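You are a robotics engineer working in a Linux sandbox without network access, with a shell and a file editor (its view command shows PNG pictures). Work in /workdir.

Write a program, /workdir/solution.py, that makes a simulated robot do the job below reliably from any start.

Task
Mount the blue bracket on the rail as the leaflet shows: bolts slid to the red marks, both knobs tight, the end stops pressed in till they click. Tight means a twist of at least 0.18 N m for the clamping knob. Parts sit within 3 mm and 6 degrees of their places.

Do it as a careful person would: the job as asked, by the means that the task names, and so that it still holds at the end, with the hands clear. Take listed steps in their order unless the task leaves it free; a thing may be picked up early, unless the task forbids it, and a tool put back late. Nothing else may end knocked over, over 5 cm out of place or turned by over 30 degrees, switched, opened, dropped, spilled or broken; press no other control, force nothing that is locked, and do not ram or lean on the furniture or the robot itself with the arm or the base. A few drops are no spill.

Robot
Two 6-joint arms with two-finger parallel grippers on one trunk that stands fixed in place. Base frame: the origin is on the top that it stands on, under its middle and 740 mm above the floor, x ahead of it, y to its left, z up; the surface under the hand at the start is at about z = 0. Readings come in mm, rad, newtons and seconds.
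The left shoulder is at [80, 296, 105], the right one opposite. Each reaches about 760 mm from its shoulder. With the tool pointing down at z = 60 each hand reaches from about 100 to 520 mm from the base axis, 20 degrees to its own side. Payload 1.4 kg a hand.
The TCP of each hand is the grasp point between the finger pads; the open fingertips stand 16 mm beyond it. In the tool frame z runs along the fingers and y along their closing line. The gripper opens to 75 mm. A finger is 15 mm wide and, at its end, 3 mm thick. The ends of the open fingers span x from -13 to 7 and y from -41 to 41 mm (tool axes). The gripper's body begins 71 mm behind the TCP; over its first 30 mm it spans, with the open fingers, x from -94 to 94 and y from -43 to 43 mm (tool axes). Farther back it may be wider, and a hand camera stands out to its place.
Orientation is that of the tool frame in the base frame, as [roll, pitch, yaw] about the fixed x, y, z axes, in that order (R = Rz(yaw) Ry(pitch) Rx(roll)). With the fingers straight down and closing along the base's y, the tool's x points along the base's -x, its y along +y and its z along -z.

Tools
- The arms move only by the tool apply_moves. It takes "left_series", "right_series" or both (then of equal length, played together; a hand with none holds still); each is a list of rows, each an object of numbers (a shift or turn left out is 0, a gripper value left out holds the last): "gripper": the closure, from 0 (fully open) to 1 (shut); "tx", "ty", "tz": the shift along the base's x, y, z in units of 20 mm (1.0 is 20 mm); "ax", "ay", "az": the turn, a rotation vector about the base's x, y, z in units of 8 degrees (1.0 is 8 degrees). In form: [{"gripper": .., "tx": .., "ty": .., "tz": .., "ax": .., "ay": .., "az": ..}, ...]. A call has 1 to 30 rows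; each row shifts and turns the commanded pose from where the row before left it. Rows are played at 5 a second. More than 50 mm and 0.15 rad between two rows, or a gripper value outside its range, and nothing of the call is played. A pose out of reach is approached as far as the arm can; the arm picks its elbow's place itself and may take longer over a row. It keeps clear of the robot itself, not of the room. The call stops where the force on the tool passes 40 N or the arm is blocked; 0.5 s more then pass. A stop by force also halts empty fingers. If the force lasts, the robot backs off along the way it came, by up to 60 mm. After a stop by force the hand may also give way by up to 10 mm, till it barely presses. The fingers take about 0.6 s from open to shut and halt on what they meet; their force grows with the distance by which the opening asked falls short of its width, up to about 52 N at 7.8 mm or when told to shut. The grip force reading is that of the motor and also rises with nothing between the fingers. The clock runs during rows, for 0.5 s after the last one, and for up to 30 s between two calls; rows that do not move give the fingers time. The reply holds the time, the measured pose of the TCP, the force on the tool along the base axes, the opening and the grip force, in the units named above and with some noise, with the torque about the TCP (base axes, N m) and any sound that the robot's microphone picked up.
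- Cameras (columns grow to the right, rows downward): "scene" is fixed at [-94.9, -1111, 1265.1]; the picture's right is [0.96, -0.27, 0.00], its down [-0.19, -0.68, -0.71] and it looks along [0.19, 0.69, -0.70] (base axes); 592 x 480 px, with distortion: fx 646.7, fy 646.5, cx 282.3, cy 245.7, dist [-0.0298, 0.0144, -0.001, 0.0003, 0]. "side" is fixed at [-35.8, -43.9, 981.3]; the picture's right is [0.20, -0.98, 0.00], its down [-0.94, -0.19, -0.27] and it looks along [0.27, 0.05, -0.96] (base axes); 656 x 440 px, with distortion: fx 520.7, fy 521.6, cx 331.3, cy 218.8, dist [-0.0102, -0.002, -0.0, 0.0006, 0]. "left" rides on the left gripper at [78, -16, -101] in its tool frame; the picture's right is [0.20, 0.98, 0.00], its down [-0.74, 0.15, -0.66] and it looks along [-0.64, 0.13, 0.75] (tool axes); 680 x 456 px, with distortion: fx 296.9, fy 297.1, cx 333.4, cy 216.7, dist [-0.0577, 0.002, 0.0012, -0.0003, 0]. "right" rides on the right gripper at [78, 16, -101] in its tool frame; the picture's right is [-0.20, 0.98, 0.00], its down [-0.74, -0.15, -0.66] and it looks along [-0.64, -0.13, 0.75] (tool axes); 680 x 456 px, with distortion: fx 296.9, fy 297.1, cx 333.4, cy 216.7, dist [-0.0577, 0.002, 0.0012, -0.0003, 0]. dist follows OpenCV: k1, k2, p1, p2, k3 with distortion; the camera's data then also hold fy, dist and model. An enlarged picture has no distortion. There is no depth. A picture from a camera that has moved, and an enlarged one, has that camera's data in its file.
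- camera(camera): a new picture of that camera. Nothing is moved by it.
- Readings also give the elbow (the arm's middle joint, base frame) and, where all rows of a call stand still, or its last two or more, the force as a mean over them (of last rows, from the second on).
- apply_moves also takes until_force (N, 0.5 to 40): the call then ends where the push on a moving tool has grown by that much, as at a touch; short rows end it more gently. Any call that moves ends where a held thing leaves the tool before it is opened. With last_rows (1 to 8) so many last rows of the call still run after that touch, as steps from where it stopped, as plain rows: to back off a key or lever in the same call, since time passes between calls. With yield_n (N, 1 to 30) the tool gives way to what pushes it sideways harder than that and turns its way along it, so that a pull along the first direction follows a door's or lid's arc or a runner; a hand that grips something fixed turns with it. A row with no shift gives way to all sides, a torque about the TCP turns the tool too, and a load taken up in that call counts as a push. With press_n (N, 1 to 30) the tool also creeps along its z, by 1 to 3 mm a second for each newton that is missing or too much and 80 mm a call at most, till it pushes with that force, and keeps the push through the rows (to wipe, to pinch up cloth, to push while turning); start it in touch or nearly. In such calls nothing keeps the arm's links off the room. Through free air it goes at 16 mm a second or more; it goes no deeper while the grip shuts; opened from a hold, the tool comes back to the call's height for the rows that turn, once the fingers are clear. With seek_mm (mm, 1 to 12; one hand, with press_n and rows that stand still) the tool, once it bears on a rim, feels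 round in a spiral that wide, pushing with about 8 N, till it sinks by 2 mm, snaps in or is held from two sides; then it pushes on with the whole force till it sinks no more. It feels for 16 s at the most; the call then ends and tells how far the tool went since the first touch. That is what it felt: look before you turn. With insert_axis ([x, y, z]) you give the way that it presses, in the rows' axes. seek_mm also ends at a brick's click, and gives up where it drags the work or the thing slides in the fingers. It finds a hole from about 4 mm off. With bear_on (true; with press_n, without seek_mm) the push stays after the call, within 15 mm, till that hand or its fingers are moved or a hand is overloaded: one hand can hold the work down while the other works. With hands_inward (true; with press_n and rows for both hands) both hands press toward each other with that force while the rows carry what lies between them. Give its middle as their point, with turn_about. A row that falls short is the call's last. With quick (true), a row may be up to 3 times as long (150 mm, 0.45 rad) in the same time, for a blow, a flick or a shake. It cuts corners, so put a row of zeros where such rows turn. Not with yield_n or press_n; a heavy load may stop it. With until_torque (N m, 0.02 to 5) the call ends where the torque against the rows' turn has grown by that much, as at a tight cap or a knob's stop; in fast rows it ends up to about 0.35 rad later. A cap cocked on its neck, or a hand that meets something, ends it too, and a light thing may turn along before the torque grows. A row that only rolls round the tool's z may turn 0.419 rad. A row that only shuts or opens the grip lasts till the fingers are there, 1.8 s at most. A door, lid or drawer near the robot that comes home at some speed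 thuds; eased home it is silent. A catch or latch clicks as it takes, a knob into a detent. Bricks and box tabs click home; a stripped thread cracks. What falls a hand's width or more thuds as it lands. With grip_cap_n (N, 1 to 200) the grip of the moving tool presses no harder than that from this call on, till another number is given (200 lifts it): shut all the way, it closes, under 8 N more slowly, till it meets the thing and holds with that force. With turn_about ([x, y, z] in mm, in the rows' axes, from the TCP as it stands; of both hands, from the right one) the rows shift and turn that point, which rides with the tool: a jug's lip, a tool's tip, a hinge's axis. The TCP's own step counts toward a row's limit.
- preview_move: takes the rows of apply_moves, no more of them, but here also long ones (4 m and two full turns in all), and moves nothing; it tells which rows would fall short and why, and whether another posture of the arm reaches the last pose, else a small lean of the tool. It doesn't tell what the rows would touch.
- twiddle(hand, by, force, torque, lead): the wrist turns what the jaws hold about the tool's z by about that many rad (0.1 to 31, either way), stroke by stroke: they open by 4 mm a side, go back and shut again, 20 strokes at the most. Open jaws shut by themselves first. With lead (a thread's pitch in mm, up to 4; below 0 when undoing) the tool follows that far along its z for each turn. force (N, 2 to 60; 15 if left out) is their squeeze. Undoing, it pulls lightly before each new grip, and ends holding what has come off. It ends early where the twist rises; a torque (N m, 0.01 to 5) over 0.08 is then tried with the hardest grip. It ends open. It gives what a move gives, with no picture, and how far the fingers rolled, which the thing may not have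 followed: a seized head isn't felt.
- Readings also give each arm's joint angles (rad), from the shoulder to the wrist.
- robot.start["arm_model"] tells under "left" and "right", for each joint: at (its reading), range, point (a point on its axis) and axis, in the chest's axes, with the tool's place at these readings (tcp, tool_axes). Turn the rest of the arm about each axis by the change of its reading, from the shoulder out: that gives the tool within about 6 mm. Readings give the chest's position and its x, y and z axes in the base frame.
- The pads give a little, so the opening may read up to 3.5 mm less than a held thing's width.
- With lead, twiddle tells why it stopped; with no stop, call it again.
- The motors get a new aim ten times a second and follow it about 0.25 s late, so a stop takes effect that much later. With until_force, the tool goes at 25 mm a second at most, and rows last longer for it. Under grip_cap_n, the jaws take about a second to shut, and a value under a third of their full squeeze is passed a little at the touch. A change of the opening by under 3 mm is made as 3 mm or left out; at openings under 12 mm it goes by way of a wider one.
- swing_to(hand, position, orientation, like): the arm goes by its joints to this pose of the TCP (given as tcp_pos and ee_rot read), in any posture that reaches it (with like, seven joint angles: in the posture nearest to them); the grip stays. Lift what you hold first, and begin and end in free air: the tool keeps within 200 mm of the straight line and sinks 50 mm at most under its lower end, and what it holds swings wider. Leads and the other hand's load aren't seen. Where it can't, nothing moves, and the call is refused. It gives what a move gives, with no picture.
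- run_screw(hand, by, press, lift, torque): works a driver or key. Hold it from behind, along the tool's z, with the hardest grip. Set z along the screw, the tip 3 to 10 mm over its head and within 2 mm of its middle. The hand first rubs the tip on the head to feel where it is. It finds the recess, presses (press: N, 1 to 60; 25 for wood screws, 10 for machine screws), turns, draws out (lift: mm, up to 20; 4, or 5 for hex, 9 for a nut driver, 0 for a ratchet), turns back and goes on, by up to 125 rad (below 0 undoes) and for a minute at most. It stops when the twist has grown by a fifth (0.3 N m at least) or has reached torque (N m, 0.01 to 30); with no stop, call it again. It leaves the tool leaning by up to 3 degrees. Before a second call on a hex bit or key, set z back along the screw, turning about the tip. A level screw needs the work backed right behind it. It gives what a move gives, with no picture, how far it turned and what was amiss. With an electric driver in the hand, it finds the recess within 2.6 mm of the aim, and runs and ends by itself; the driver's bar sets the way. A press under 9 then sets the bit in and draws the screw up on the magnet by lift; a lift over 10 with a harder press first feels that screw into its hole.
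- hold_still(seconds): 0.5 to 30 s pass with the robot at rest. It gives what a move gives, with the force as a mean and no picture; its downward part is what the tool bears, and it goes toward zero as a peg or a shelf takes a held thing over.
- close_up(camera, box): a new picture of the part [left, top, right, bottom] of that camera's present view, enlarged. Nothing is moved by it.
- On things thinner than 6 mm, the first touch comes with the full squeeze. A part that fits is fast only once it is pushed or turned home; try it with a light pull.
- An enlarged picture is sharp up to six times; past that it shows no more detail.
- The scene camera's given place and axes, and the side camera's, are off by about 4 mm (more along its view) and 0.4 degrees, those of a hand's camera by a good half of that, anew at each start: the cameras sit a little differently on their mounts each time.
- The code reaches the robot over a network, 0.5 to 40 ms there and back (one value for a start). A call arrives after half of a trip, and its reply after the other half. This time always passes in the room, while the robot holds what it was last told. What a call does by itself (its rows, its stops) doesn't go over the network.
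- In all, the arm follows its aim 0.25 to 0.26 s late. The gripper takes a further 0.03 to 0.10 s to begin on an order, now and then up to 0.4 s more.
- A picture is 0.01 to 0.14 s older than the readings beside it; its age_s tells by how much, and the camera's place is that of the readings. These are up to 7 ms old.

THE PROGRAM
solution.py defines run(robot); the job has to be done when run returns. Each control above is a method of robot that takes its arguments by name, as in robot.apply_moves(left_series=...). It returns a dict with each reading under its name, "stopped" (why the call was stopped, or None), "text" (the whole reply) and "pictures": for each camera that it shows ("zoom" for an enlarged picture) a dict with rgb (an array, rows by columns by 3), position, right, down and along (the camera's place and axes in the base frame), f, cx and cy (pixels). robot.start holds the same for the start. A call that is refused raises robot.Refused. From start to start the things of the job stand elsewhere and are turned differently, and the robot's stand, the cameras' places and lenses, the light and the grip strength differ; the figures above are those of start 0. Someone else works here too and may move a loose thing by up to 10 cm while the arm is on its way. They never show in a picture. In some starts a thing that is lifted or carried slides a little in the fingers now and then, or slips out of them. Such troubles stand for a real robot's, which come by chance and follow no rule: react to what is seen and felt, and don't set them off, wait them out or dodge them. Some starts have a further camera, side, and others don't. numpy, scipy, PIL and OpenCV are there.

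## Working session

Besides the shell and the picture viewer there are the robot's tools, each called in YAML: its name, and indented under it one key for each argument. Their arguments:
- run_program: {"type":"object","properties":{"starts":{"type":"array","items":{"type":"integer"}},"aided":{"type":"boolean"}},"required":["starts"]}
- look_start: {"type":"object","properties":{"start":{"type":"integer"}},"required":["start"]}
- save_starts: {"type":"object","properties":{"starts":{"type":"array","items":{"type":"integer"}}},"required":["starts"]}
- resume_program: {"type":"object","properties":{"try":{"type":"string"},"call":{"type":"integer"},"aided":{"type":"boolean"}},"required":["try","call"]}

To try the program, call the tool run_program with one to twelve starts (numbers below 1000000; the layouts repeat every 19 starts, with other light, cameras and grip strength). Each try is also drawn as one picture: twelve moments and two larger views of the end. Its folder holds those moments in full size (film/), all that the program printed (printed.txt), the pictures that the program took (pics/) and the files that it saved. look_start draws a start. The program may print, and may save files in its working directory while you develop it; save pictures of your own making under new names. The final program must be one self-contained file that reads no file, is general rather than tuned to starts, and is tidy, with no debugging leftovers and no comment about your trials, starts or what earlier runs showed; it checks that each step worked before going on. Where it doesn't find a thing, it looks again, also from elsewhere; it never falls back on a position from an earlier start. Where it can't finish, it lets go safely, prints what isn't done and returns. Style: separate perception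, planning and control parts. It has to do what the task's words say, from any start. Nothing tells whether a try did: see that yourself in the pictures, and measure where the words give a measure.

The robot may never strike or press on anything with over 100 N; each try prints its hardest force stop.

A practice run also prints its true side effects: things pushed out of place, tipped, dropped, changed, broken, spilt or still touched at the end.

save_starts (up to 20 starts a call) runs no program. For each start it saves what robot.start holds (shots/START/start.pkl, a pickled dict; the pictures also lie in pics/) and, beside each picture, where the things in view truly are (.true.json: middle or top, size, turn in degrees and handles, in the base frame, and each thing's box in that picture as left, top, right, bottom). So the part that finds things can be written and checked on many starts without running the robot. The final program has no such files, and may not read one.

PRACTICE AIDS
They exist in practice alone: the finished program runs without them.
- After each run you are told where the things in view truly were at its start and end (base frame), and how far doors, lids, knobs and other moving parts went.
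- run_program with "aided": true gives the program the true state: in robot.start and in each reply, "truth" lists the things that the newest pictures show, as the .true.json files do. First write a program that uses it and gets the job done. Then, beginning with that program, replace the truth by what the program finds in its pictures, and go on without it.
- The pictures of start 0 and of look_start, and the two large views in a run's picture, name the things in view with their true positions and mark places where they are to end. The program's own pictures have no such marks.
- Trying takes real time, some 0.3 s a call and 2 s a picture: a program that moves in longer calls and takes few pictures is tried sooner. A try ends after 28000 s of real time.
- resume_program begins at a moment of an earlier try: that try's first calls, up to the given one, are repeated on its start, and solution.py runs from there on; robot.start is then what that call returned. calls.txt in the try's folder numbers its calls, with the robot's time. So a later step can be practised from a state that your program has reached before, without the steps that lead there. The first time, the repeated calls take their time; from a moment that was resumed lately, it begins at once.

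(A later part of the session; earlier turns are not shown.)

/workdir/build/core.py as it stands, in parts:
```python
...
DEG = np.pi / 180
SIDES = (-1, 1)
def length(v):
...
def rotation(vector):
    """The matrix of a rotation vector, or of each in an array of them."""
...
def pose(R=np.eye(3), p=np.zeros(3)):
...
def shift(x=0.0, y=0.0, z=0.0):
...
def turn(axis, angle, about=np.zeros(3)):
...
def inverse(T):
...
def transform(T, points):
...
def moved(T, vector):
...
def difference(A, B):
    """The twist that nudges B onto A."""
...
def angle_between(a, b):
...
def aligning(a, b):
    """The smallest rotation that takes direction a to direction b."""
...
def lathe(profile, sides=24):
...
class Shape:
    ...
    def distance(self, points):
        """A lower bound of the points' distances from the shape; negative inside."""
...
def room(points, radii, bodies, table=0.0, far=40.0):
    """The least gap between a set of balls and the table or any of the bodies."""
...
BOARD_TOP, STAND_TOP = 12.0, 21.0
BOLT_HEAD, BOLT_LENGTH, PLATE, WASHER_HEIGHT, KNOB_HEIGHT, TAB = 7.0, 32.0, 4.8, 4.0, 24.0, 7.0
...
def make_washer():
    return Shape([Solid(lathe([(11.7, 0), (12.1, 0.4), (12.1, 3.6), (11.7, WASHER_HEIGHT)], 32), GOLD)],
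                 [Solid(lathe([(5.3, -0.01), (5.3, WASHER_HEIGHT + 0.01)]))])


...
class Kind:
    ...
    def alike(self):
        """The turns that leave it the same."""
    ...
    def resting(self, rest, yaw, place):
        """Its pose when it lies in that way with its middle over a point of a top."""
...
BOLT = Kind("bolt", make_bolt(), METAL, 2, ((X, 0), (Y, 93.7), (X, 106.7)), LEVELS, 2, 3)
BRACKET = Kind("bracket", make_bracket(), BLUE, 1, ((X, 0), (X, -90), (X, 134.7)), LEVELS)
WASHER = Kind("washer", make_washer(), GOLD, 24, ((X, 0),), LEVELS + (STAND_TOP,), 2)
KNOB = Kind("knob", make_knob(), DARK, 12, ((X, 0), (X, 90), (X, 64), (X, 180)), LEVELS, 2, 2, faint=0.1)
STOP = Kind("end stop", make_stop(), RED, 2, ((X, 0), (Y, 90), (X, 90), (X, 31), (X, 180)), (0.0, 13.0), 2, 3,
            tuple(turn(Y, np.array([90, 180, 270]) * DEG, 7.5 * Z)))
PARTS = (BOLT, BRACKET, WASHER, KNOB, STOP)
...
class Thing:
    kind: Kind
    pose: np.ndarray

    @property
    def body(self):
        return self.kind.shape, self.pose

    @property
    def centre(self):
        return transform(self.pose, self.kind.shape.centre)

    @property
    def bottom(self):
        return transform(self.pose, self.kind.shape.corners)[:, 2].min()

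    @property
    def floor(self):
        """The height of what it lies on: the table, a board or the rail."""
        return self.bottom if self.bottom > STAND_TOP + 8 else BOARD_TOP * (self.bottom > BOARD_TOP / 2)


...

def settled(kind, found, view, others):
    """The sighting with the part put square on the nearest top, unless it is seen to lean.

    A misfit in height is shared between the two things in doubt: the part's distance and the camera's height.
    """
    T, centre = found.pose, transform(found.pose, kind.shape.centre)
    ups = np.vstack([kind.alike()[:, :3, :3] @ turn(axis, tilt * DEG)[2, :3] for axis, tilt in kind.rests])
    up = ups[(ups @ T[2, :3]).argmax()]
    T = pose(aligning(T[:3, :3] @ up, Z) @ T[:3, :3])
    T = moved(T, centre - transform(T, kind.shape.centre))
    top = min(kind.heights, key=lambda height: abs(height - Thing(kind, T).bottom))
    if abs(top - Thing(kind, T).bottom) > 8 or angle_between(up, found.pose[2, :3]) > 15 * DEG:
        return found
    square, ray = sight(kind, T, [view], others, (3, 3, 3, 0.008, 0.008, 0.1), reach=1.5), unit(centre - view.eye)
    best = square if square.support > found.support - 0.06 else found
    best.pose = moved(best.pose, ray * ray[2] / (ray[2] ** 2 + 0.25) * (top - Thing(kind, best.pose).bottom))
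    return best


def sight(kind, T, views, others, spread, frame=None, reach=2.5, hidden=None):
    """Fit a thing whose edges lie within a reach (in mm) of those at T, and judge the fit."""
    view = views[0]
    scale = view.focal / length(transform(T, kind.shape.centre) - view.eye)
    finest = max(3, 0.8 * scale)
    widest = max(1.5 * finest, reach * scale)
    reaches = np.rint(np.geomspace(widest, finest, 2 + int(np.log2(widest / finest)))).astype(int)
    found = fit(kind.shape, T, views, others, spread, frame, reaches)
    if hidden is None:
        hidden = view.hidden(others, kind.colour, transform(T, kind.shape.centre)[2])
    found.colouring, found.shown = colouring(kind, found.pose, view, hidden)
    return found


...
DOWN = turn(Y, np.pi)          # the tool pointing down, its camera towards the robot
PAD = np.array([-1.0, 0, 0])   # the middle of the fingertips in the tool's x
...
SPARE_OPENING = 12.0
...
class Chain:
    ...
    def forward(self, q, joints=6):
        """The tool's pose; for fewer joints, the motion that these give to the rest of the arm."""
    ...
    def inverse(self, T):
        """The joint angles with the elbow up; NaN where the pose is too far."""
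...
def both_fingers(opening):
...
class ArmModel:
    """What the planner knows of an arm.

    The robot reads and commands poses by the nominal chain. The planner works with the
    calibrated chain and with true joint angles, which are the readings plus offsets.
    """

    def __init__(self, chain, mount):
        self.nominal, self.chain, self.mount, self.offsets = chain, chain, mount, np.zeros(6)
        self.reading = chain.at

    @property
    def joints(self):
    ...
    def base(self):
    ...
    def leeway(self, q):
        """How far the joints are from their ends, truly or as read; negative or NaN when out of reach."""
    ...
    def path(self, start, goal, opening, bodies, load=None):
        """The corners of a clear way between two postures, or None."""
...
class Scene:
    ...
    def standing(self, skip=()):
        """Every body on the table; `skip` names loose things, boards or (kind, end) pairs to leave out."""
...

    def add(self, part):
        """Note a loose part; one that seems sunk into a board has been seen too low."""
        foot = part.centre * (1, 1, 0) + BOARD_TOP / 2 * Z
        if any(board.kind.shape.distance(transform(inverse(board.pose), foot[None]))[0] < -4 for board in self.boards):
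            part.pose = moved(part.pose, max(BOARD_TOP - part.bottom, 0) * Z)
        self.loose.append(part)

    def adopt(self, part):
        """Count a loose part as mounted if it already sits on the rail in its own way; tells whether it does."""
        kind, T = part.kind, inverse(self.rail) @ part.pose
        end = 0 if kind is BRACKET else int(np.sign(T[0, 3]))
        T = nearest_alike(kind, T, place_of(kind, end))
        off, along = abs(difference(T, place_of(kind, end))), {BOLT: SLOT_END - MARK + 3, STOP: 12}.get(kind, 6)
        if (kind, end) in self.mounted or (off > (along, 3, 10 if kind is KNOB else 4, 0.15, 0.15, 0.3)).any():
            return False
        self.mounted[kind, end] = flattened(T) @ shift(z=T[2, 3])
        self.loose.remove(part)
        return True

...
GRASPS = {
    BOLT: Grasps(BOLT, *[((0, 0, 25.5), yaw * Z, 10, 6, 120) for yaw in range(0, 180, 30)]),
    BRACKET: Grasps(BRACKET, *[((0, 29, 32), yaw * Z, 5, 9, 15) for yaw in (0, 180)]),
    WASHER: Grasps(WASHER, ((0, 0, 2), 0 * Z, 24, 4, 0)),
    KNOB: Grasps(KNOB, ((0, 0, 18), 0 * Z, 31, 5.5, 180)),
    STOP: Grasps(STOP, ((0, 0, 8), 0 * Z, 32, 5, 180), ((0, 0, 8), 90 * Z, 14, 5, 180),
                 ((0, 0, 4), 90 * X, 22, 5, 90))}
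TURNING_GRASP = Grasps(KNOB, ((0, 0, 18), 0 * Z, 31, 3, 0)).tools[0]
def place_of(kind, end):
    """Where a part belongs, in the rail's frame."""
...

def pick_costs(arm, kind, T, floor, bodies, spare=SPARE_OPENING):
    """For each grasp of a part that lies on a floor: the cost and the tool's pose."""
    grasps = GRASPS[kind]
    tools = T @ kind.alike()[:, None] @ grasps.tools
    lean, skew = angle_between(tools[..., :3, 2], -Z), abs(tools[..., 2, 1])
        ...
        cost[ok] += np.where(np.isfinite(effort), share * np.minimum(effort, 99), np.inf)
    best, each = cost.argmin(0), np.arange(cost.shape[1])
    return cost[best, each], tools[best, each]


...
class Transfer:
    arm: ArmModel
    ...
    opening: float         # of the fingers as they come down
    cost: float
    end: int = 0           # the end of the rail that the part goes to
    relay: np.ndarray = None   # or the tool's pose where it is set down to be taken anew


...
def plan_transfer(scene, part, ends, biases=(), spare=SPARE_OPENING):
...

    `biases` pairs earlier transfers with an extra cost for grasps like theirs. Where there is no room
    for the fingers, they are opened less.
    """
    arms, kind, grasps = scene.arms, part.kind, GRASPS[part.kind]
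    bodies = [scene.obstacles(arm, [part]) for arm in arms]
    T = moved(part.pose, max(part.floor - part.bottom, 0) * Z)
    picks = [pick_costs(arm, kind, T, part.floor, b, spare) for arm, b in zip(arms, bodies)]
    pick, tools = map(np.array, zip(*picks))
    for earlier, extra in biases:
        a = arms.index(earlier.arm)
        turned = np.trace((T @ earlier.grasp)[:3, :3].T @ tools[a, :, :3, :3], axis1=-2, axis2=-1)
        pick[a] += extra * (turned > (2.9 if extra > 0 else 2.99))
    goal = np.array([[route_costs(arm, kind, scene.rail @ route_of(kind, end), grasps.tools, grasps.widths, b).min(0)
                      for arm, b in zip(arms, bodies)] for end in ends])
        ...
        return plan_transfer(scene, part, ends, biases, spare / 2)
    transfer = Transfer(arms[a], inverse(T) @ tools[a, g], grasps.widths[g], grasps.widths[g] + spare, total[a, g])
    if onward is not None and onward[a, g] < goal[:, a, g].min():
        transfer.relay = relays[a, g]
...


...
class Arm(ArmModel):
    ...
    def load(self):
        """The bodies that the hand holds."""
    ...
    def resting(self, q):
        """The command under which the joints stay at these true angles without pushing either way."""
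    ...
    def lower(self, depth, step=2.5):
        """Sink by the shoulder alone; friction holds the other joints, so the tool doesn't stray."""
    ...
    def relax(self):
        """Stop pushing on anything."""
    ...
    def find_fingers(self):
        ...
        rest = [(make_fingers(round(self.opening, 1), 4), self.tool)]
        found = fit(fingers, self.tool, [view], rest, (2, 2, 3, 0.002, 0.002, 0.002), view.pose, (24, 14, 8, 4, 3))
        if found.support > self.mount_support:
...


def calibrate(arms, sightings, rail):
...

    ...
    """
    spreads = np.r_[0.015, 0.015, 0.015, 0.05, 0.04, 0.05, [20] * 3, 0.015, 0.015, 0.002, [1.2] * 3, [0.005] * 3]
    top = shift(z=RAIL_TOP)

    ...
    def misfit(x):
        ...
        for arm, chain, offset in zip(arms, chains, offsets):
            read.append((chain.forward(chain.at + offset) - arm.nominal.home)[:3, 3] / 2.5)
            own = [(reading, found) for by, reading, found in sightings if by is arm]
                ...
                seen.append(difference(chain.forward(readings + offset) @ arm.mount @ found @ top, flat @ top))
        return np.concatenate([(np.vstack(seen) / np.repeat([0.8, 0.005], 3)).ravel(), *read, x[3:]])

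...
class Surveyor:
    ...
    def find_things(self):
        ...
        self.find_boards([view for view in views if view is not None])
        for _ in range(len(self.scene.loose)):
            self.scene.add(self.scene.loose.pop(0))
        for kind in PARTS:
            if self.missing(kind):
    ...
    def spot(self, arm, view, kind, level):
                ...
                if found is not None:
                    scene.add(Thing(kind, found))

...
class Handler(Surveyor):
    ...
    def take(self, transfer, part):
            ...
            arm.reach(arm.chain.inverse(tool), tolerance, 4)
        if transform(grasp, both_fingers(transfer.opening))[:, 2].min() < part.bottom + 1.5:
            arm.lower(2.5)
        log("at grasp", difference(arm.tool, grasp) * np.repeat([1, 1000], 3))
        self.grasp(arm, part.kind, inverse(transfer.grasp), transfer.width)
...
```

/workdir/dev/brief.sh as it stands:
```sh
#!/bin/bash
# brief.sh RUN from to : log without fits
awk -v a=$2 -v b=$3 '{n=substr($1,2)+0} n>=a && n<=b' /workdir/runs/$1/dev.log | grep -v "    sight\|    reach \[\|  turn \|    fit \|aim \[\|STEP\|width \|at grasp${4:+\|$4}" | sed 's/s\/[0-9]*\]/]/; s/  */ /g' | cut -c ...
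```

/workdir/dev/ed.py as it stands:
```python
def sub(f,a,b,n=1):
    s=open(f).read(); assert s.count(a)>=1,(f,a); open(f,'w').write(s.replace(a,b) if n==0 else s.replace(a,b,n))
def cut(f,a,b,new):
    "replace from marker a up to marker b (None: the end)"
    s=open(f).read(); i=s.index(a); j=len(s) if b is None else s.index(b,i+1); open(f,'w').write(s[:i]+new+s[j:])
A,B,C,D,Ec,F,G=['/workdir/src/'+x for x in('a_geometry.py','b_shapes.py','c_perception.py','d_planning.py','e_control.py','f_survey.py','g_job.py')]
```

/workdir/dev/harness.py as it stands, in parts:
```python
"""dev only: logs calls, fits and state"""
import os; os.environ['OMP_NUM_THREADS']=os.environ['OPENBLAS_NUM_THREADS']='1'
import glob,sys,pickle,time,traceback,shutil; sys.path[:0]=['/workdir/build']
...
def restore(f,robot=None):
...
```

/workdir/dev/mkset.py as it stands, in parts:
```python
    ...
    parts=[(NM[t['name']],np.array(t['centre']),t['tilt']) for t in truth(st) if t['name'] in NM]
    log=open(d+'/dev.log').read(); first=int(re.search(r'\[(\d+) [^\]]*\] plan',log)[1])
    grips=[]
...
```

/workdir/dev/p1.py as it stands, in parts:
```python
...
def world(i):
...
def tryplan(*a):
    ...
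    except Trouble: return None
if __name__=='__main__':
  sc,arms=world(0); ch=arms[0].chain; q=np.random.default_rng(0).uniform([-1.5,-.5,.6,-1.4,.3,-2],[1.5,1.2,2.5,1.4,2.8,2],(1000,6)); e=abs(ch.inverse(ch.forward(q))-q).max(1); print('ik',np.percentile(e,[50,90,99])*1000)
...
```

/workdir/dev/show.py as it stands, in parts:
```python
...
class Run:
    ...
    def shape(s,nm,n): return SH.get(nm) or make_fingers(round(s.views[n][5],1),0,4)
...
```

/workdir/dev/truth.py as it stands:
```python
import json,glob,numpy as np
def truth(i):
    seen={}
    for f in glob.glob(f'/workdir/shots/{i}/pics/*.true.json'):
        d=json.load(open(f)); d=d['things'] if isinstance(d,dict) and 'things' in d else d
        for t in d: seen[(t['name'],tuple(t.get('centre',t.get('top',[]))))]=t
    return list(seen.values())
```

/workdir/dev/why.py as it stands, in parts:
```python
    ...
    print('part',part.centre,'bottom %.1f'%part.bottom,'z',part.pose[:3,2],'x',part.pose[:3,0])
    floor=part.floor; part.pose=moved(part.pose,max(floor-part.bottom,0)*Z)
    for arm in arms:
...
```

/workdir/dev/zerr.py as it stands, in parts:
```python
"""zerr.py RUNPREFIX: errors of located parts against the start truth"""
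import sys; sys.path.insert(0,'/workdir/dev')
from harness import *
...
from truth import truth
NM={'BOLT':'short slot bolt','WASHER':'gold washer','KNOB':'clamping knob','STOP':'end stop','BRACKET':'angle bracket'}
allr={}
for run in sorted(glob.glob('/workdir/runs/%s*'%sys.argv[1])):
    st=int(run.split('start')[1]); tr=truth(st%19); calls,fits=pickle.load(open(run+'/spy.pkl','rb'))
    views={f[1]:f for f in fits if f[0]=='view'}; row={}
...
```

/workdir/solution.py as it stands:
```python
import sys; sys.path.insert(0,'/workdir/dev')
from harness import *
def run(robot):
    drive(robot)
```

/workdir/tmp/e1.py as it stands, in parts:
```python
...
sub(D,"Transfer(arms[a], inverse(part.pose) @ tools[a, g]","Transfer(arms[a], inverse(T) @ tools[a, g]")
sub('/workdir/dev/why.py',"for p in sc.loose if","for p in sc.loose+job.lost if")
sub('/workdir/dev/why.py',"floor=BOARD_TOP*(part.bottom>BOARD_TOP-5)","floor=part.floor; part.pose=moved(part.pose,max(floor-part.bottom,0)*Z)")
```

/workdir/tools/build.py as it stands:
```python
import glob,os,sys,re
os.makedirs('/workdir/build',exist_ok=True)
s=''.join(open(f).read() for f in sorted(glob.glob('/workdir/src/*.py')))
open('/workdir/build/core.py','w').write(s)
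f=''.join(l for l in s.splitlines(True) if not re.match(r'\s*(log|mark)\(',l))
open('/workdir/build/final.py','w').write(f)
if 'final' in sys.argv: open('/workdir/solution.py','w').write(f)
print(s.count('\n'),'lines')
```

```bash
cd /workdir && cat > dev/evcal.py <<'EOF'
"""re-runs the calibration of logged runs with other priors"""
import sys; sys.path.insert(0,'/workdir/dev')
from harness import *
from core import *
from truth import truth
import inspect as ins
NM={'BOLT':'short slot bolt','WASHER':'gold washer','KNOB':'clamping knob','STOP':'end stop','BRACKET':'angle bracket'}
data=[]
for run in sorted(glob.glob('/workdir/runs/029*')+glob.glob('/workdir/runs/028*')):
    st=int(run.split('start')[1]); calls,fits=pickle.load(open(run+'/spy.pkl','rb')); job=restore(run+'/end.pkl')
    ncal=int([l for l in open(run+'/dev.log') if 'calibrated' in l][0][1:].split()[0])
    views={f[1]:f for f in fits if f[0]=='view'}; S={}; P=[]; R=[]
    for f in fits:
        if f[0]!='fit': continue
        v=views[f[1][0]]; a=job.arms[v[2]=='right']; sc=f[5]+0.4*f[6]; rel=inverse(v[3])@f[4]
        if f[3]=='RAIL' and v[1]<=ncal and sc>0.66: S[v[1]]=(a,v[7],rel)
        if f[3]=='RAIL' and v[1]>ncal and f[5]>0.5 and len(R)<3000: R.append((a,v[7],rel))
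        if f[2]=='locate' and f[3] in NM and sc>0.7 and length(rel[:3,3])<210: P.append((a,v[7],rel,f[3]))
    data.append((st,job,list(S.values()),P,R))
src=ins.getsource(calibrate)
def trial(name,*subs):
    s=src
    for a,b in subs: assert a in s,a; s=s.replace(a,b)
    g=dict(vars(core)); exec(s,g); E=[];B=[];M=[];T=[];RR=[]
    for st,job,S,P,R in data:
        rail,mis=g['calibrate'](job.arms,S,job.scene.rail); M.append(mis); tr=truth(st%19)
        T+=[(a.chain.axes[0]*np.sign(a.chain.axes[0,2]))[:2]*1000*(1,np.sign(a.base[1])) for a in job.arms]
        for a,q,rel in R[::5]: RR.append(difference(a.chain.forward(q+a.offsets)@a.mount@rel@shift(z=54),rail@shift(z=54))*np.repeat([1,1000],3))
        for a,q,rel,k in P:
            th=Thing(getattr(core,k),a.chain.forward(q+a.offsets)@a.mount@rel); c=th.centre; bias=-2.2*(k=='WASHER')
            m=[t for t in tr if t['name']==NM[k] and length(np.array(t['centre'])[:2]-c[:2])<12]
            if m: E.append((c-m[0]['centre'])*(1,np.sign(c[1]),1)+bias*Z)
            elif abs(c[1])>400 and th.bottom<10: B.append(th.bottom+bias)
    print(name,'misfit %.2f'%np.mean(M),'tilt',np.mean(T,0),np.std(T,0),'parts',np.mean(E,0),np.std(E,0),'far bottoms',len(B),'%.1f %.1f'%(np.mean(B),np.std(B)),'rail',np.mean(RR,0),np.std(RR,0),flush=True)
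if __name__=='__main__':
    trial('now')
    trial('noz',("[:3, 3] / 2.5","[:2, 3] / 2.5"))
    trial('level',("[:3, 3] / 2.5","[:2, 3] / 2.5"),("0.015, 0.015, 0.002","0.002, 0.002, 0.002"))
EOF
time python dev/evcal.py
```

```text
now misfit 1.17 tilt [-11.7 -10.3] [4.4 3.8] parts [0.6 1.6 0.4] [1.1 1.7 1.6] far bottoms 101 3.7 2.0 rail [ 0.   0.2 -0.1 -0.8  0.6  0.5] [0.7 0.6 0.5 2.8 2.5 1.9]
noz misfit 1.17 tilt [-11.8 -12. ] [4.4 4.7] parts [0.6 1.6 0.7] [1.2 1.7 1.7] far bottoms 100 4.4 2.2 rail [ 0.   0.2 -0.  -0.8  0.3  0.5] [0.7 0.6 0.5 2.9 2.6 1.9]
level misfit 1.35 tilt [-5.9 -3.5] [2.8 1.5] parts [-0.1  1.4 -1.2] [1.4 1.6 1.5] far bottoms 101 1.0 1.8 rail [-0.1  0.1  0.  -0.6  4.1  0.3] [0.7 0.8 0.5 4.4 2.6 2.4]
real	0m40.514s
user	0m40.292s
sys	0m0.061s
```

```bash
cd /workdir && cat > /tmp/q.py <<'EOF'
import sys; sys.path.insert(0,'/workdir/dev')
from evcal import *
for s in (0.99,0.995,1.005):
    trial('scale%g'%s,("@ arm.mount @ found @ top","@ arm.mount @ pose(found[:,:3,:3],found[:,:3,3]*%g) @ top"%s))
trial('rot10',("[0.8, 0.005]","[0.8, 0.012]"))
trial('rot3',("[0.8, 0.005]","[0.8, 0.002]"))
trial('offs',("np.r_[0.015, 0.015, 0.015, 0.05, 0.04, 0.05,","np.r_[0.015, 0.04, 0.04, 0.06, 0.06, 0.06,"))
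trial('flange',("[1.2] * 3, [0.005] * 3","[4] * 3, [0.03] * 3"))
EOF
time python /tmp/q.py
```

```text
scale0.99 misfit 1.19 tilt [-11.5 -11.2] [4.5 3.8] parts [ 0.1  1.1 -2. ] [1.3 1.9 1.5] far bottoms 101 1.8 2.1 rail [ 0.3  0.2 -2.3 -0.7  0.4  0.5] [1.  1.  0.6 2.9 2.5 1.9]
scale0.995 misfit 1.14 tilt [-11.6 -10.8] [4.5 3.8] parts [ 0.3  1.3 -0.8] [1.2 1.8 1.6] far bottoms 101 2.8 2.0 rail [ 0.2  0.2 -1.2 -0.7  0.5  0.5] [0.8 0.7 0.5 2.9 2.5 1.9]
scale1.005 misfit 1.23 tilt [-11.8  -9.9] [4.3 3.9] parts [0.8 1.8 1.6] [1.1 1.6 1.6] far bottoms 100 4.7 1.9 rail [-0.1  0.1  1.1 -0.8  0.7  0.5] [0.7 0.7 0.5 2.8 2.5 1.9]
rot10 misfit 1.12 tilt [-11.5  -7.3] [3.9 2.6] parts [ 0.4  1.4 -0.2] [1.1 1.6 1.4] far bottoms 101 2.4 1.8 rail [ 0.1  0.1 -0.1 -0.6  1.7  0.4] [0.7 0.6 0.5 3.6 2.5 2. ]
rot3 misfit 1.22 tilt [-11.4 -12.1] [5.  4.8] parts [0.6 1.7 0.6] [1.1 1.7 1.7] far bottoms 100 4.6 1.9 rail [ 0.   0.2 -0.1 -0.9  0.3  0.6] [0.7 0.6 0.5 3.  2.7 2. ]
offs misfit 1.16 tilt [-11.9 -10.2] [4.5 3.9] parts [0.7 1.6 0.3] [1.2 1.7 1.6] far bottoms 101 3.8 1.9 rail [ 0.   0.2 -0.1 -0.8  0.6  0.5] [0.7 0.6 0.5 2.8 2.5 1.9]
flange misfit 1.13 tilt [-11.7 -10.1] [4.4 3.8] parts [0.5 1.4 0.4] [1.1 1.6 1.6] far bottoms 101 3.8 2.0 rail [ 0.1  0.1  0.  -0.8  0.6  0.5] [0.7 0.6 0.5 2.8 2.6 1.9]
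real	1m26.802s
user	1m26.714s
sys	0m0.068s
```

```bash
cd /workdir && for r in "26 403 413" "30 410 424"; do set -- $r; awk -v a=$2 -v b=$3 '{n=substr($1,2)+0} n>=a && n<=b' runs/029_start$1/dev.log | grep -v "    sight\|STEP" | sed 's/s\/[0-9]*\]/]/; s/  */ /g' | cut -c1-120 | tail -9; python dev/calls.py 029_start$1 $(($3-3)) $3; done; grep -h "WASHER pic\|at grasp\|width\|held" runs/029_start21/dev.log | awk '{n=substr($1,2)+0} n>=400 && n<=475' | grep -v "    sight"| sed 's/s\/[0-9]*\]/]/; s/  */ /g' | cut -c1-120 | tail -7
```

```text
[403 774] plan washer left 7.0 end -1 lean 0 [343.1 458.1 67.5] 36.0 None
[406 780] locate WASHER pic 406 sup 0.54 col 0.80 strain 1.0 score 0.86 [341.6 459.6 9.3] tilt 2.7 0.1s
[406 780] settled WASHER pic 406 sup 0.52 col 0.81 strain 0.2 score 0.85 [342.8 458.2 13. ] tilt 0.2 0.0s
[406 780] plan washer left 5.5 end -1 lean 0 [343.4 457.3 67.6] 36.0 None
[409 785] reach [-1.18, -0.16, 0.49] [-0.2 -1.2 -0. 3.2 1.7 1.9]
[411 790] reach [0.0, -0.59, 0.81] [ 1. -3.6 1.1 3.3 2.5 3.3]
[412 792] at grasp [-0.4 -0.9 -0.2 1.2 2.6 0.4]
[413 793] width 0.0 24.0
[413 793] TROUBLE the fingers missed the washer
410 left 8 [338.2 449.8  27. ] [-0.64  0.25  1.94  0.93  1.56  1.32] w 35.6 F [-1.2 -1.4 -0.9] Tz -0.03
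411 left 11 [338.4 448.8  27.4] [-0.63  0.26  1.93  0.94  1.56  1.32] w 35.6 F [-0.1  0.   0.1] Tz 0.0
412 left 6 [338.  448.5  26.4] [-0.63  0.26  1.93  0.94  1.56  1.32] w 35.6 F [-1.4  0.5 -0.1] Tz -0.02
413 left 1 [337.9 448.7  26.4] [-0.63  0.26  1.93  0.94  1.56  1.32] w 0.0 F [-1.1 -0.6 -0.6] Tz -0.03
[416 727] locate WASHER pic 416 sup 0.61 col 0.81 strain 0.7 score 0.93 [242. 563.9 10.9] tilt 1.5 0.1s
[416 727] settled WASHER pic 416 sup 0.61 col 0.81 strain 0.1 score 0.93 [240.9 564.3 13.3] tilt 0.1 0.0s
[416 727] plan washer left 2.8 end -1 lean 0 [239.9 564.7 67.9] 36.0 None
[419 732] reach [0.95, 1.55, 1.96] [ -3.9 11.3 -21.8 18.5 -5.9 -2.5]
[420 735] reach [-0.15, -0.58, 0.55] [ -4.4 11.8 -23.7 22. -7.7 -3.3]
[422 740] reach [-0.56, 0.17, 0.64] [ -5.1 10.6 -23.5 22. -7.3 -1.4]
[423 742] at grasp [-0.4 0.1 -1.1 -2.3 4. 3.2]
[424 742] width 0.0 24.0
[424 742] TROUBLE the fingers missed the washer
421 left 8 [231.6 574.5  25.8] [-0.87  0.23  1.97  0.88  1.58 -1.39] w 35.6 F [-0.8 -0.2 -0.3] Tz -0.01
422 left 11 [232.4 574.8  27.6] [-0.87  0.24  1.96  0.89  1.58 -1.39] w 35.6 F [-0.7  0.1  0.6] Tz 0.03
423 left 6 [232.5 574.7  25.8] [-0.87  0.24  1.96  0.89  1.58 -1.39] w 35.6 F [-0.2 -0.2 -1.1] Tz -0.03
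424 left 1 [232.8 574.4  25.8] [-0.87  0.24  1.96  0.89  1.58 -1.39] w 0.0 F [-0.6 -0.1  0.5] Tz -0.01
[440 874] held 0.93 [ -0.1 -0. 0.1 2.7 -15.6 1.5]
[447 888] held 0.89 [-0.1 -0. 0.1 1.5 -6.6 1.4]
[458 906] locate WASHER pic 458 sup 0.63 col 0.82 strain 0.6 score 0.96 [226. 318. 26.6] tilt 2.4 0.1s
[458 906] settled WASHER pic 458 sup 0.63 col 0.82 strain 0.3 score 0.96 [226.7 319.1 24.1] tilt 0.1 0.0s
[467 926] at grasp [-2.4 -0.5 -2.4 1.5 12. 1.2]
[468 927] width 23.2 24.0
[471 933] held 0.94 [ -1.8 -0.1 -3.6 -2.3 -51.1 19.4]
```

```bash
cd /workdir && cat > /tmp/e4.py <<'EOF'
import sys; sys.path.insert(0,'/workdir/dev')
from ed import *
sub(B,"lathe([(11.7, 0), (12.1, 0.4), (12.1, 3.6), (11.7, WASHER_HEIGHT)], 32)","lathe([(11.8, 0), (12.2, 0.4), (12.2, 3.6), (11.8, WASHER_HEIGHT)], 32)")
cut(B,"\n    @property\n    def floor(self):",None,"")
cut(C,"def settled(","def sight(",'''def settled(kind, found, view, others):
    """The sighting with the part put level in its nearest way of lying, unless it is seen to lean."""
    T, centre = found.pose, transform(found.pose, kind.shape.centre)
    ups = np.vstack([kind.alike()[:, :3, :3] @ turn(axis, tilt * DEG)[2, :3] for axis, tilt in kind.rests])
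    up = ups[(ups @ T[2, :3]).argmax()]
    if angle_between(up, T[2, :3]) > 15 * DEG:
        return found
    T = pose(aligning(T[:3, :3] @ up, Z) @ T[:3, :3])
    T = moved(T, centre - transform(T, kind.shape.centre))
    level = sight(kind, T, [view], others, (3, 3, 3, 0.008, 0.008, 0.1), reach=1.5)
    return level if level.support > found.support - 0.06 else found


''')
cut(D,"    def add(self, part):","    def adopt(",'''    def grounded(self, part):
        """A loose part's pose with the height that its place implies, and the height of the floor round it.

        An arm sees heights a little wrongly, but its fingers err alike; so this pose is only for planning.
        """
        foot = part.centre * (1, 1, 0) + BOARD_TOP / 2 * Z
        outside = min([board.kind.shape.distance(transform(inverse(board.pose), foot[None]))[0]
                       for board in self.boards], default=np.inf)
        heights = [h for h in part.kind.heights if (outside < 5 if h else outside > -5.5)]
        height = min(heights, key=lambda h: abs(h - part.bottom))
        if part.bottom > height + 9:
            return part.pose, part.bottom
        return moved(part.pose, (height - part.bottom) * Z), min(height, BOARD_TOP)

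''')
sub(D,"""    T = moved(part.pose, max(part.floor - part.bottom, 0) * Z)
    picks = [pick_costs(arm, kind, T, part.floor, b, spare) for arm, b in zip(arms, bodies)]
    pick, tools = map(np.array, zip(*picks))
""","""    T, floor = scene.grounded(part)
    pick, tools = map(np.array, zip(*[pick_costs(arm, kind, T, floor, b, spare) for arm, b in zip(arms, bodies)]))
""")
sub(D,"""    transfer = Transfer(arms[a], inverse(T) @ tools[a, g], grasps.widths[g], grasps.widths[g] + spare, total[a, g])
""","""    width, low = grasps.widths[g], transform(tools[a, g], both_fingers(grasps.widths[g]))[:, 2].min() < floor + 1.5
    transfer = Transfer(arms[a], inverse(T) @ tools[a, g], width, width + spare, low, total[a, g])
""")
sub(D,"""    cost: float
    end: int = 0 ""","""    low: bool              # whether the fingertips belong on the floor
    cost: float
    end: int = 0 """)
sub(G,"""        if transform(grasp, both_fingers(transfer.opening))[:, 2].min() < part.bottom + 1.5:
            arm.lower(2.5)
""","""        if transfer.low:
            arm.lower(5)
            arm.relax()
""")
sub(F,"""        for _ in range(len(self.scene.loose)):
            self.scene.add(self.scene.loose.pop(0))
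""","")
sub(F,"scene.add(Thing(kind, found))","scene.loose.append(Thing(kind, found))")
sub(Ec,"0.015, 0.015, 0.002, [1.2] * 3","0.006, 0.006, 0.002, [1.2] * 3")
sub(Ec,"[0.8, 0.005], 3","[0.8, 0.007], 3")
sub('/workdir/dev/why.py',"floor=part.floor; part.pose=moved(part.pose,max(floor-part.bottom,0)*Z)","part.pose,floor=sc.grounded(part)")
EOF
python /tmp/e4.py; python tools/build.py; python dev/evcal.py 2>&1 | head -1; dev/brief.sh 029_start29 1180 1268 | grep -i "stop" | tail -8; ls runs/029_start29/step118* ; python dev/why.py 029_start29 1189 STOP;  python dev/why.py 029_start29 1267 STOP
```

```text
2362 lines
now misfit 1.16 tilt [-10.2  -7.3] [3.6 2.4] parts [ 0.3  1.4 -0.3] [1.1 1.6 1.4] far bottoms 101 2.5 1.9 rail [ 0.   0.1 -0.  -0.6  2.   0.4] [0.7 0.6 0.5 3.4 2.4 2. ]
[1237 1725] mounted end stop 1 1.15 [ 0.3 -0.8 0.7 6.1 3.9 -7.2]
[1244 1738] mounted end stop 1 1.09 [ 0.3 -0.9 0.7 8. 0.8 -6.1]
[1252 1748] mounted end stop 1 1.10 [ 0.2 -0.7 -0.3 7.5 1.4 -4. ]
[1252 1748] DONE end stop 1
[1252 1748] TROUBLE no way to take the end stop
[1267 1775] locate STOP pic 1267 sup 0.68 col 0.90 strain 1.9 score 1.03 [ 289.2 -309.6 16.6] tilt 89.5 0.8s
[1267 1775] settled STOP pic 1267 sup 0.68 col 0.90 strain 1.9 score 1.03 [ 289.2 -309.6 16.6] tilt 89.5 0.0s
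[1267 1775] TROUBLE no way to take the end stop
runs/029_start29/step118.pkl
runs/029_start29/step1189.pkl
rail [199.  -18.5] 169.58436539090775 ends [-1, 1] boards [(array([ 215.7, -242.4]), 90), (array([215.1, 322.6]), 96)] leaflet [433.7  -8.9] -86
part [ 185.9 -317.3   24.1] bottom 13.1 z [0. 0. 1.] x [ 0.  1. -0.]
   left picks 0 of 2 w/o bodies; min inf goal [(6, 2.7), (9, 2.3)] post as read [ 7.2 17.1 -6.4]
   right picks 13 of 22 w/o bodies; min 1.1 goal [(9, 2.3), (11, 2.3)] post as read [ 3.7 -2.3 -5.9]
   spots [[290.0, 100.0], [220.0, 110.0], [270.0, -440.0], [380.0, -320.0], [60.0, -110.0], [150.0, 110.0]]
   plan right 3.4 1 None 0.1s
part [ 288.2 -310.2   16.2] bottom 1.8 z [-0. -1.  0.] x [0.6 0.  0.8]
   left picks 0 of 0 w/o bodies; min inf goal [(6, 2.7), (9, 2.3)] post as read [ 7.2 17.1 -6.4]
   right picks 0 of 0 w/o bodies; min inf goal [(9, 2.3), (11, 2.3)] post as read [ 3.7 -2.3 -5.9]
   spots [[290.0, 100.0], [220.0, 110.0], [380.0, -320.0], [380.0, -390.0], [60.0, -110.0], [150.0, 110.0]]
   no way to take the end stop
rail [199.  -18.5] 169.58436539090775 ends [-1] boards [(array([ 215.7, -242.4]), 90), (array([215.1, 322.6]), 96)] leaflet [433.7  -8.9] -86
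part [ 289.2 -309.6   16.6] bottom 2.7 z [-0. -1.  0.] x [0.5 0.  0.9]
   left picks 0 of 0 w/o bodies; min inf goal [(6, 2.7)] post as read [ 7.2 17.1 -6.4]
   right picks 0 of 0 w/o bodies; min inf goal [(9, 2.3)] post as read [ 3.7 -2.3 -5.9]
   spots [[290.0, 100.0], [220.0, 110.0], [380.0, -320.0], [380.0, -390.0], [60.0, -110.0], [150.0, 110.0]]
   no way to take the end stop
```

```bash
cd /workdir && cat > /tmp/q.py <<'EOF'
import sys; sys.path.insert(0,'/workdir/dev')
from harness import *
from core import *
g=GRASPS[STOP]; print(Counter(g.widths))
t=pose(rotation(90*X*DEG),(0,0,4))@turn(Y,0.9)@DOWN@pose(p=-(PAD+11*Z))
P=transform(t,both_fingers(24)); d=STOP.shape.distance(P); print(d.min(),P[d.argmin()])
job=restore('/workdir/runs/029_start29/step1267.pkl'); sc=job.scene; part=(sc.loose+job.lost)[0]; T,fl=sc.grounded(part); print(T[:3,3],fl)
tools=T@STOP.alike()[:,None]@g.tools[g.widths==22]; print((angle_between(tools[...,:3,2],-Z)/DEG).round().astype(int).tolist(), abs(tools[...,2,1]).max())
a=job.arms[1]; q=a.chain.inverse(tools); k=np.unravel_index(angle_between(tools[...,:3,2],-Z).argmin(),(2,tools.shape[1])); print(q[k]*100, a.leeway(q[k]))
EOF
python /tmp/q.py
```

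```text
Counter({np.float64(32.0): 49, np.float64(14.0): 49, np.float64(22.0): 25})
0.9999999999999991 [ 2.1  2.7 -8. ]
[ 289.2 -305.6   13.9] 0.0
[[148, 156, 163, 171, 178, 174, 167, 159, 152, 144, 137, 129, 122, 114, 107, 99, 92, 84, 77, 69, 62, 54, 47, 39, 32], [32, 24, 17, 9, 2, 6, 13, 21, 28, 36, 43, 51, 58, 66, 73, 81, 88, 96, 103, 111, 118, 126, 133, 141, 148]] 0.00927496240217049
[ -5.7 -21.  241.5  97.7 156.7 309.6] -1.1546632689841345
```

```bash
cd /workdir && python - <<'EOF'
import sys; sys.path.insert(0,'/workdir/dev')
from ed import *
sub(D,"""                 ((0, 0, 4), 90 * X, 22, 5, 90))}""","""                 *[((0, 0, 4), 90 * s * X, 22, 5, 90) for s in SIDES])}""")
EOF
python tools/build.py; python dev/why.py 029_start29 1267 STOP | tail -4; cat > dev/p2.py <<'EOF'
"""random poses of parts: is there a plan?"""
import os; os.environ['OMP_NUM_THREADS']=os.environ['OPENBLAS_NUM_THREADS']='1'
from p1 import *
from multiprocessing import Pool
def one(seed):
    rng=np.random.default_rng(seed); i=seed%19; sc,arms=world(i); k=[BOLT,KNOB,STOP,WASHER,BRACKET,BOLT,STOP][seed%7]
    for kk in PARTS[:PARTS.index(k)]:
        sc.loose=[p for p in sc.loose if p.kind is not kk]
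        for e in ([0] if kk is BRACKET else SIDES): sc.mounted[kk,e]=place_of(kk,e)
    p=[p for p in sc.loose if p.kind is k][0]; home=p.centre if seed%2 else sc.rail[:3,3]
    for _ in range(500):
        rest=k.rests[rng.integers(len(k.rests))]; xy=home[:2]+rng.uniform(-110,110,2)
        T=None
        for z in (0,12):
            t=k.resting(rest,rng.uniform(0,6.28),np.r_[xy,z]); P=transform(t,np.vstack([k.shape.corners,k.shape.centre]))+0.3*Z
            on=any(b.kind.shape.distance(transform(inverse(b.pose),np.r_[xy,6][None]))[0]<-5 for b in sc.boards)
            if on==(z>0) and room(P,0,sc.standing([p]),-99)>0: T=t
        if T is not None: break
    p.pose=T; t0=time.time(); t=tryplan(sc,p,[0] if k is BRACKET else [-1,1]); gap=room(transform(T,k.shape.corners),0,sc.standing([p,*sc.boards]),-99)
    return seed,k.name,'xy'[int(rest[0][1])]+str(rest[1]),p.centre,round(gap),t and (round(t.cost),t.opening-t.width),time.time()-t0
if __name__=='__main__':
    res=Pool(2).map(one,range(int(sys.argv[1]),int(sys.argv[2])),1)
    for r in res:
        if r[5] is None or r[5][1]<12: print(r[:6])
    print(len(res),'none',sum(r[5] is None for r in res),'time max %.0f'%max(r[6] for r in res))
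EOF
time python dev/p2.py 0 140
```

```text
2362 lines
   left picks 0 of 0 w/o bodies; min inf goal [(6, 2.7)] post as read [ 7.2 17.1 -6.4]
   right picks 7 of 10 w/o bodies; min 3.7 goal [(9, 2.3)] post as read [ 3.7 -2.3 -5.9]
   spots [[290.0, 100.0], [220.0, 110.0], [380.0, -320.0], [380.0, -390.0], [60.0, -110.0], [150.0, 110.0]]
   plan right 24.8 0 [ 377.7 -394.    26. ] 11.2s
(4, 'bracket', 'x134.7', array([178.7, 122.8,   5.5]), 17, None)
(8, 'knob', 'x64', array([185.1, -11.4,  14.1]), 1, None)
(17, 'washer', 'x0', array([149.3, 259.9,   2. ]), 25, None)
(18, 'bracket', 'x-90', array([ 95.6, 116.6,  25.8]), 40, None)
(25, 'bracket', 'x-90', array([ 222.1, -358.3,   37.8]), 9, None)
(39, 'bracket', 'x-90', array([ 407.1, -234.8,   25.8]), 40, None)
(46, 'bracket', 'x134.7', array([268.8, 150.2,   5.5]), 30, None)
(50, 'knob', 'x180', array([ 277.3, -109.7,   11.8]), 7, (28, np.float64(6.0)))
(53, 'bracket', 'x134.7', array([ 201.2, -267.7,   17.5]), 4, None)
(67, 'bracket', 'x-90', array([ 272.9, -235.2,   37.8]), 39, None)
(74, 'bracket', 'x-90', array([159.6, -48.4,  25.8]), 17, None)
(78, 'knob', 'x64', array([311.1, -63.4,  14.1]), 2, None)
(79, 'end stop', 'x0', array([ 142.8, -271.9,   11. ]), 19, None)
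(81, 'bracket', 'x134.7', array([ 429.5, -119.2,    5.5]), 2, None)
(83, 'end stop', 'x31', array([ 136.8, -286.6,   11.4]), 1, None)
(84, 'bolt', 'y93.7', array([330. ,  96.8,   5.9]), 6, None)
(95, 'bracket', 'x-90', array([ 387.9, -265.2,   25.8]), 40, None)
(109, 'bracket', 'x-90', array([ 372.1, -150. ,   25.8]), 26, None)
(113, 'knob', 'x90', array([ 148.2, -249.2,   15.9]), 20, (25, np.float64(6.0)))
(123, 'bracket', 'x134.7', array([ 365.7, -111.9,    5.5]), 39, None)
(130, 'bracket', 'x134.7', array([144.2, -40.7,   5.5]), 10, None)
(137, 'bracket', 'x-90', array([ 247.5, -282.1,   37.8]), 13, None)
140 none 20 time max 13
real	3m56.946s
user	7m49.369s
sys	0m0.428s
```

```bash
cd /workdir && python - <<'EOF'
import sys; sys.path.insert(0,'/workdir/dev')
from ed import *
sub(D,'''def pick_costs(arm, kind, T, floor, bodies, spare=SPARE_OPENING):
    """For each grasp of a part that lies on a floor: the cost and the tool's pose."""''','''def pick_costs(arm, kind, T, floor, bodies, spare=SPARE_OPENING, biases=()):
    """For each grasp of a part that lies on a floor: the cost and the tool's pose.

    `biases` pairs earlier transfers with an extra cost for grasps like theirs.
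    """''')
sub(D,"""    best, each = cost.argmin(0)""","""    for earlier, extra in biases:
        cosine = (((T @ earlier.grasp)[:3, :3] * tools[..., :3, :3]).sum((-1, -2)) - 1) / 2
        cost += extra * (earlier.arm is arm) * (cosine > np.cos((18 if extra > 0 else 8) * DEG))
    best, each = cost.argmin(0)""")
cut(D,"    pick, tools = map(np.array, zip(*[pick_costs","    goal = np.array","""    picks = [pick_costs(arm, kind, T, floor, b, spare, biases) for arm, b in zip(arms, bodies)]
    pick, tools = map(np.array, zip(*picks))
""")
sub(D,'''    `biases` pairs earlier transfers with an extra cost for grasps like theirs. Where there is no room
    for the fingers, they are opened less.
''','''    Where there is no room for the fingers, they are opened less.
''')
EOF
python tools/build.py; dev/brief.sh 029_start32 1020 1086 | grep "entered\|mounted\|TROU\|pulled" | tail -16; grep "aim \[\|held" runs/029_start32/dev.log | awk '{n=substr($1,2)+0} n>=1020 && n<=1045' | sed 's/s\/[0-9]*\]/]/; s/  */ /g' | cut -c1-100 | tail -6;  echo; dev/brief.sh 029_start34 925 1050 | grep "entered\|mounted\|TROU\|pulled" | tail -18; echo;  dev/brief.sh 029_start36 165 181 | tail -6
```

```text
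2364 lines
[1033 1855] entered [ 0.5 -0.4 -0.6]
[1040 1863] entered [ 0.4 1.4 -0.3]
[1058 1890] entered [-0.2 -0.7 -0.2]
[1073 1914] entered [ 1.2 0.4 -0.4]
[1085 1936] entered [-0.5 2.1 -0. ]
[1086 1938] TROUBLE the knob doesn't go on
[1035 1857] held 0.82 [ 0.1 0. -0.1 0.2 1.1 0.9]
[1036 1857] aim [ 0.1 1.8 2.5 1.2 -2.6 -3.3]
[1038 1860] held 0.82 [-0.1 -0. 0.1 -0.3 -1. -1.6]
[1039 1860] aim [ 0.1 0.1 -0.1 1.6 -2.5 1.1]
[1042 1865] held 0.81 [-0. -0. 0.1 0.2 -0.1 0.1]
[1043 1865] aim [-2.1 -2.8 0. -3.3 0.6 1.1]

[942 1629] entered [1.2 1.4 0.9]
[961 1666] entered [-1.2 -0.8 0.2]
[981 1704] entered [2.2 0.2 0.3]
[996 1729] entered [-0.2 0.2 0.6]
[997 1731] TROUBLE the knob doesn't go on
[1048 1842] mounted bolt 1 0.59 [ 2.2 -0.3 0.2 1.4 -0.5 1.9]

[167 304] plan bolt left 2.8 end 1 lean 8 [216.7 328.7 87.3] 22.0 None
[171 315] locate BOLT pic 171 sup 0.61 col 0.96 strain 0.4 score 0.99 [218.6 331.8 27.8] tilt 0.3 0.4s
[171 315] settled BOLT pic 171 sup 0.60 col 0.96 strain 0.1 score 0.99 [218.6 331.7 27.9] tilt 0.2 0.0s
[171 315] plan bolt left 1.3 end 1 lean 8 [218. 329.5 87.2] 22.0 None
[181 336] held 0.89 [ -1.2 0.1 -0.2 1.2 -17.3 -3.6]
[181 336] TROUBLE the bolt can't be brought to its place in this grasp
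```

```bash
cd /workdir && for s in 21 25 29 32 33 34 35 36 38; do echo "== $s $(awk '/DONE washer/{w++} w>=2 && /entered|pulled|TROUBLE|DONE knob|plan knob/' runs/029_start$s/dev.log | sed 's/^\[\([0-9]*\)[^]]*\]//; s/  */ /g; s/entered/e/; s/plan knob.*lean \([0-9]*\).*/L\1/; s/TROUBLE.*/TROUBLE/' | uniq | tr -d '\n' | cut -c1-600)"; done
```

```text
== 21  L49 L50 e [ 0.5 1.4 -2.4] pulled [-34.3 1. 71.6] DONE knob -1 L0 e [ 0.3 -0.6 -2.5] pulled [40. -2.5 72.7] TROUBLE DONE knob 1
== 25  L7 L8 e [-0.8 0.1 -2.9] pulled [37.1 0.4 70.9] DONE knob 1 L8 e [ 0.4 0. -2.3] pulled [-37.5 -0.2 71.7] DONE knob -1
== 29  L0 e [-0.3 0.1 -3. ] pulled [37.6 0.1 72.2] DONE knob 1 L8 e [ 0.1 0.4 -2.8] pulled [-39.3 -0.1 72.7] DONE knob -1 TROUBLE
== 32  L47 L0 e [ 0. 0. -2.9] pulled [-38. 0.1 72.3] DONE knob -1 L8 e [-0.1 0.4 -0. ] e [ 0.3 -0.8 -0.4] e [ 0.5 -0.4 -0.6] e [ 0.4 1.4 -0.3] e [-0.2 -0.7 -0.2] e [ 1.2 0.4 -0.4] e [-0.5 2.1 -0. ] TROUBLE L7 L8 e [ 0.4 0.8 -3.1] pulled [44.4 1. 72.4] DONE knob 1
== 33  L0 e [ 0. 0.2 -3.1] pulled [35.8 0.1 71.8] DONE knob 1 L7 e [ 0.7 -0. -2.7] pulled [-40.1 0.2 72.6] DONE knob -1
== 34  L0 L45 L46 L48 e [0.1 1.2 0.3] e [ 0.2 -0.3 -2.4] pulled [-39.2 -0.4 72.2] DONE knob -1 L15 e [1. 0.2 0.5] e [0.5 0.4 0.5] e [ 0.7 -0.9 0.5] e [1.2 1.4 0.9] e [-1.2 -0.8 0.2] e [2.2 0.2 0.3] e [-0.2 0.2 0.6] TROUBLE L0 e [-0.9 0.5 -3.3] pulled [39.4 1.1 71.8] DONE knob 1
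== 35  L8 e [-0.5 -0.1 -2.9] pulled [36.9 -0.5 72.1] DONE knob 1 L7 L8 e [ 0.9 -0. -2.7] pulled [-38.8 -0.1 72.4] DONE knob -1
== 36  L45 L47 L0 e [-0.7 -0.2 -3. ] pulled [-38.2 -0.1 73. ] DONE knob -1 L8 e [-0.1 0.3 -2.6] pulled [38.3 0.3 72.4] DONE knob 1
== 38  L7 L8 e [-0.8 0.3 -3.7] pulled [37.3 -0.7 70.9] DONE knob 1 L7 L8 e [-0.3 0.4 -3.5] pulled [-38.8 0.3 71. ] DONE knob -1
```

```bash
cd /workdir && for r in "32 995 1020" "34 890 925" "32 1110 1150"; do set -- $r; awk -v a=$2 -v b=$3 '{n=substr($1,2)+0} n>=a && n<=b' runs/029_start$1/dev.log | grep "BOLT\|mounted\|entered\|DONE" | sed 's/s\/[0-9]*\]/]/; s/  */ /g' | cut -c1-110 | tail -7; echo; done; grep -h "mounted bolt" runs/029_start32/dev.log runs/029_start34/dev.log | sed 's/s\/[0-9]*\]/]/; s/  */ /g' | cut -c1-60; head -30 dev/show.py
```

```text
[996 1787] entered [-0.1 0.4 -0. ]
[1015 1822] entered [ 0.3 -0.8 -0.4]

[891 1541] entered [1. 0.2 0.5]
[898 1549] entered [0.5 0.4 0.5]
[923 1598] entered [ 0.7 -0.9 0.5]

[1140 2053] sight BOLT pic 1140 sup 0.64 col 0.00 strain 6.0 score 0.61 [278.8 35.4 57.2] tilt 0.1 0.0s
[1140 2053] sight BOLT pic 1140 sup 0.13 col 0.00 strain 0.4 score 0.13 [271.1 36.7 57. ] tilt 0.2 0.0s
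[1140 2053] sight BOLT pic 1140 sup 0.11 col 0.00 strain 0.3 score 0.11 [271.5 36.4 57.1] tilt 0.2 0.0s
[1140 2053] sight BOLT pic 1140 sup 0.11 col 0.00 strain 1.5 score 0.10 [277.4 35.9 57.1] tilt 0.1 0.0s
[1140 2053] sight BOLT pic 1140 sup 0.64 col 0.00 strain 2.9 score 0.62 [278.8 35.4 57.2] tilt 0.1 0.0s
[1140 2053] sight BOLT pic 1140 sup 0.64 col 0.00 strain 2.8 score 0.62 [278.8 35.4 57.2] tilt 0.1 0.0s
[1140 2053] mounted bolt 1 0.61 [ 4.8 -0.3 0.2 1.7 0.9 -29.8]

[167 305] mounted bolt -1 0.65 [ 0.8 -0.8 0.1 3.1 1.5 30. ]
[280 568] mounted bolt 1 0.26 [ -1.4 0.4 0. -1.6 -0.9 -25.3]
[283 570] mounted bolt 1 0.54 [-1.4 0.2 0. -1.1 -0.3 -9.1]
[370 742] mounted bolt -1 0.64 [ 0.8 -0.3 0. 1.2 1.6 25.3]
[608 1169] mounted bolt 1 0.55 [ 0.7 -0.3 0.1 1.3 -0.1 -28.8
[680 1329] mounted bolt -1 0.58 [ 0.4 -0.1 0. 0. 1.5 25.9]
[980 1760] mounted bolt 1 0.67 [ 1. 0.2 0.1 -1.1 -0.1 -28.5]
[1140 2053] mounted bolt 1 0.61 [ 4.8 -0.3 0.2 1.7 0.9 -29.8
[250 518] mounted bolt 1 0.44 [-0.9 0.2 0. -1. -0.4 -3.2]
[309 604] mounted bolt -1 0.75 [ 0.3 0. -0. 0.1 0.7 -16.8]
[395 781] mounted bolt 1 0.60 [-0.6 -0.3 0.1 1.6 -1. 3.4]
[439 861] mounted bolt -1 0.66 [ 0.5 -0. 0. 0.4 1.2 -17.4]
[502 1004] mounted bolt -1 0.13 [ -3. 0.1 0. -0.1 1.6 -16.9]
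[873 1507] mounted bolt 1 0.72 [-0.8 0.1 0.2 -0.2 -1. 1.3]
[1048 1842] mounted bolt 1 0.59 [ 2.2 -0.3 0.2 1.4 -0.5 1.9]
"""python dev/show.py RUN out.png [pic numbers | kind names]: draws logged fits"""
import sys,glob,json,os,pickle; sys.path.insert(0,'/workdir/dev')
from harness import *
from core import *
SH={n:(getattr(core,n).shape if hasattr(core,n) else BOARDS[int(n[-1])].shape) for n in NAMES.values()}
@lru_cache(None)
def woodof(d,side): return wood_chroma(dict(rgb=cv2.imread(d+'/pics/000_%s.png'%side)[...,::-1]))
class Run:
    def __init__(s,r):
        s.d=sorted(glob.glob(f'/workdir/runs/{r}*'),key=len)[0]; s.calls,s.fits=pickle.load(open(s.d+'/spy.pkl','rb'))
        files=sorted((f for f in glob.glob(s.d+'/pics/*.png') if not os.path.basename(f).startswith('000_')),key=lambda f:int(os.path.basename(f).split('_')[0]))
        cams=[c[0] for c in s.calls if c[1] in('camera','close_up')]
        s.file=dict(zip(cams[::-1],files[::-1])); s.views={f[1]:f for f in s.fits if f[0]=='view'}
    def pic(s,n):
        f=s.file[n]; c=json.load(open(f[:-4]+'.json')); c['rgb']=cv2.imread(f)[...,::-1].copy(); return c
    def view(s,n):
        _,_,side,P,wood,opening,tool,reading=s.views[n][:8]
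        if len(wood)<3: wood=woodof(s.d,side)
        v=View(s.pic(n),P,wood,[(make_fingers(round(opening,1)),tool),(PALM,tool)]); v.n=n; v.tool=tool; v.opening=opening; v.side=side; v.reading=reading; return v
    def shape(s,nm,n): return SH.get(nm) or make_fingers(round(s.views[n][5],1),0,4)
    def others(s,f): return [(s.shape(a,f[1][0]),T) for a,T in f[8] if a]
def draw(v,items,others=(),im=None,col=(0,255,0),hand=True):
    im=np.clip(v.image,0,255).astype(np.uint8)[...,::-1].copy() if im is None else im
    h=v.hand
    if not hand: v.hand=[]
    for sh,T in items:
        o=Outline(sh,T,v,list(others),3,spacing=3)
        for x,y in np.rint(o.pixels).astype(int): im[y,x]=col
    v.hand=h
    return im
```

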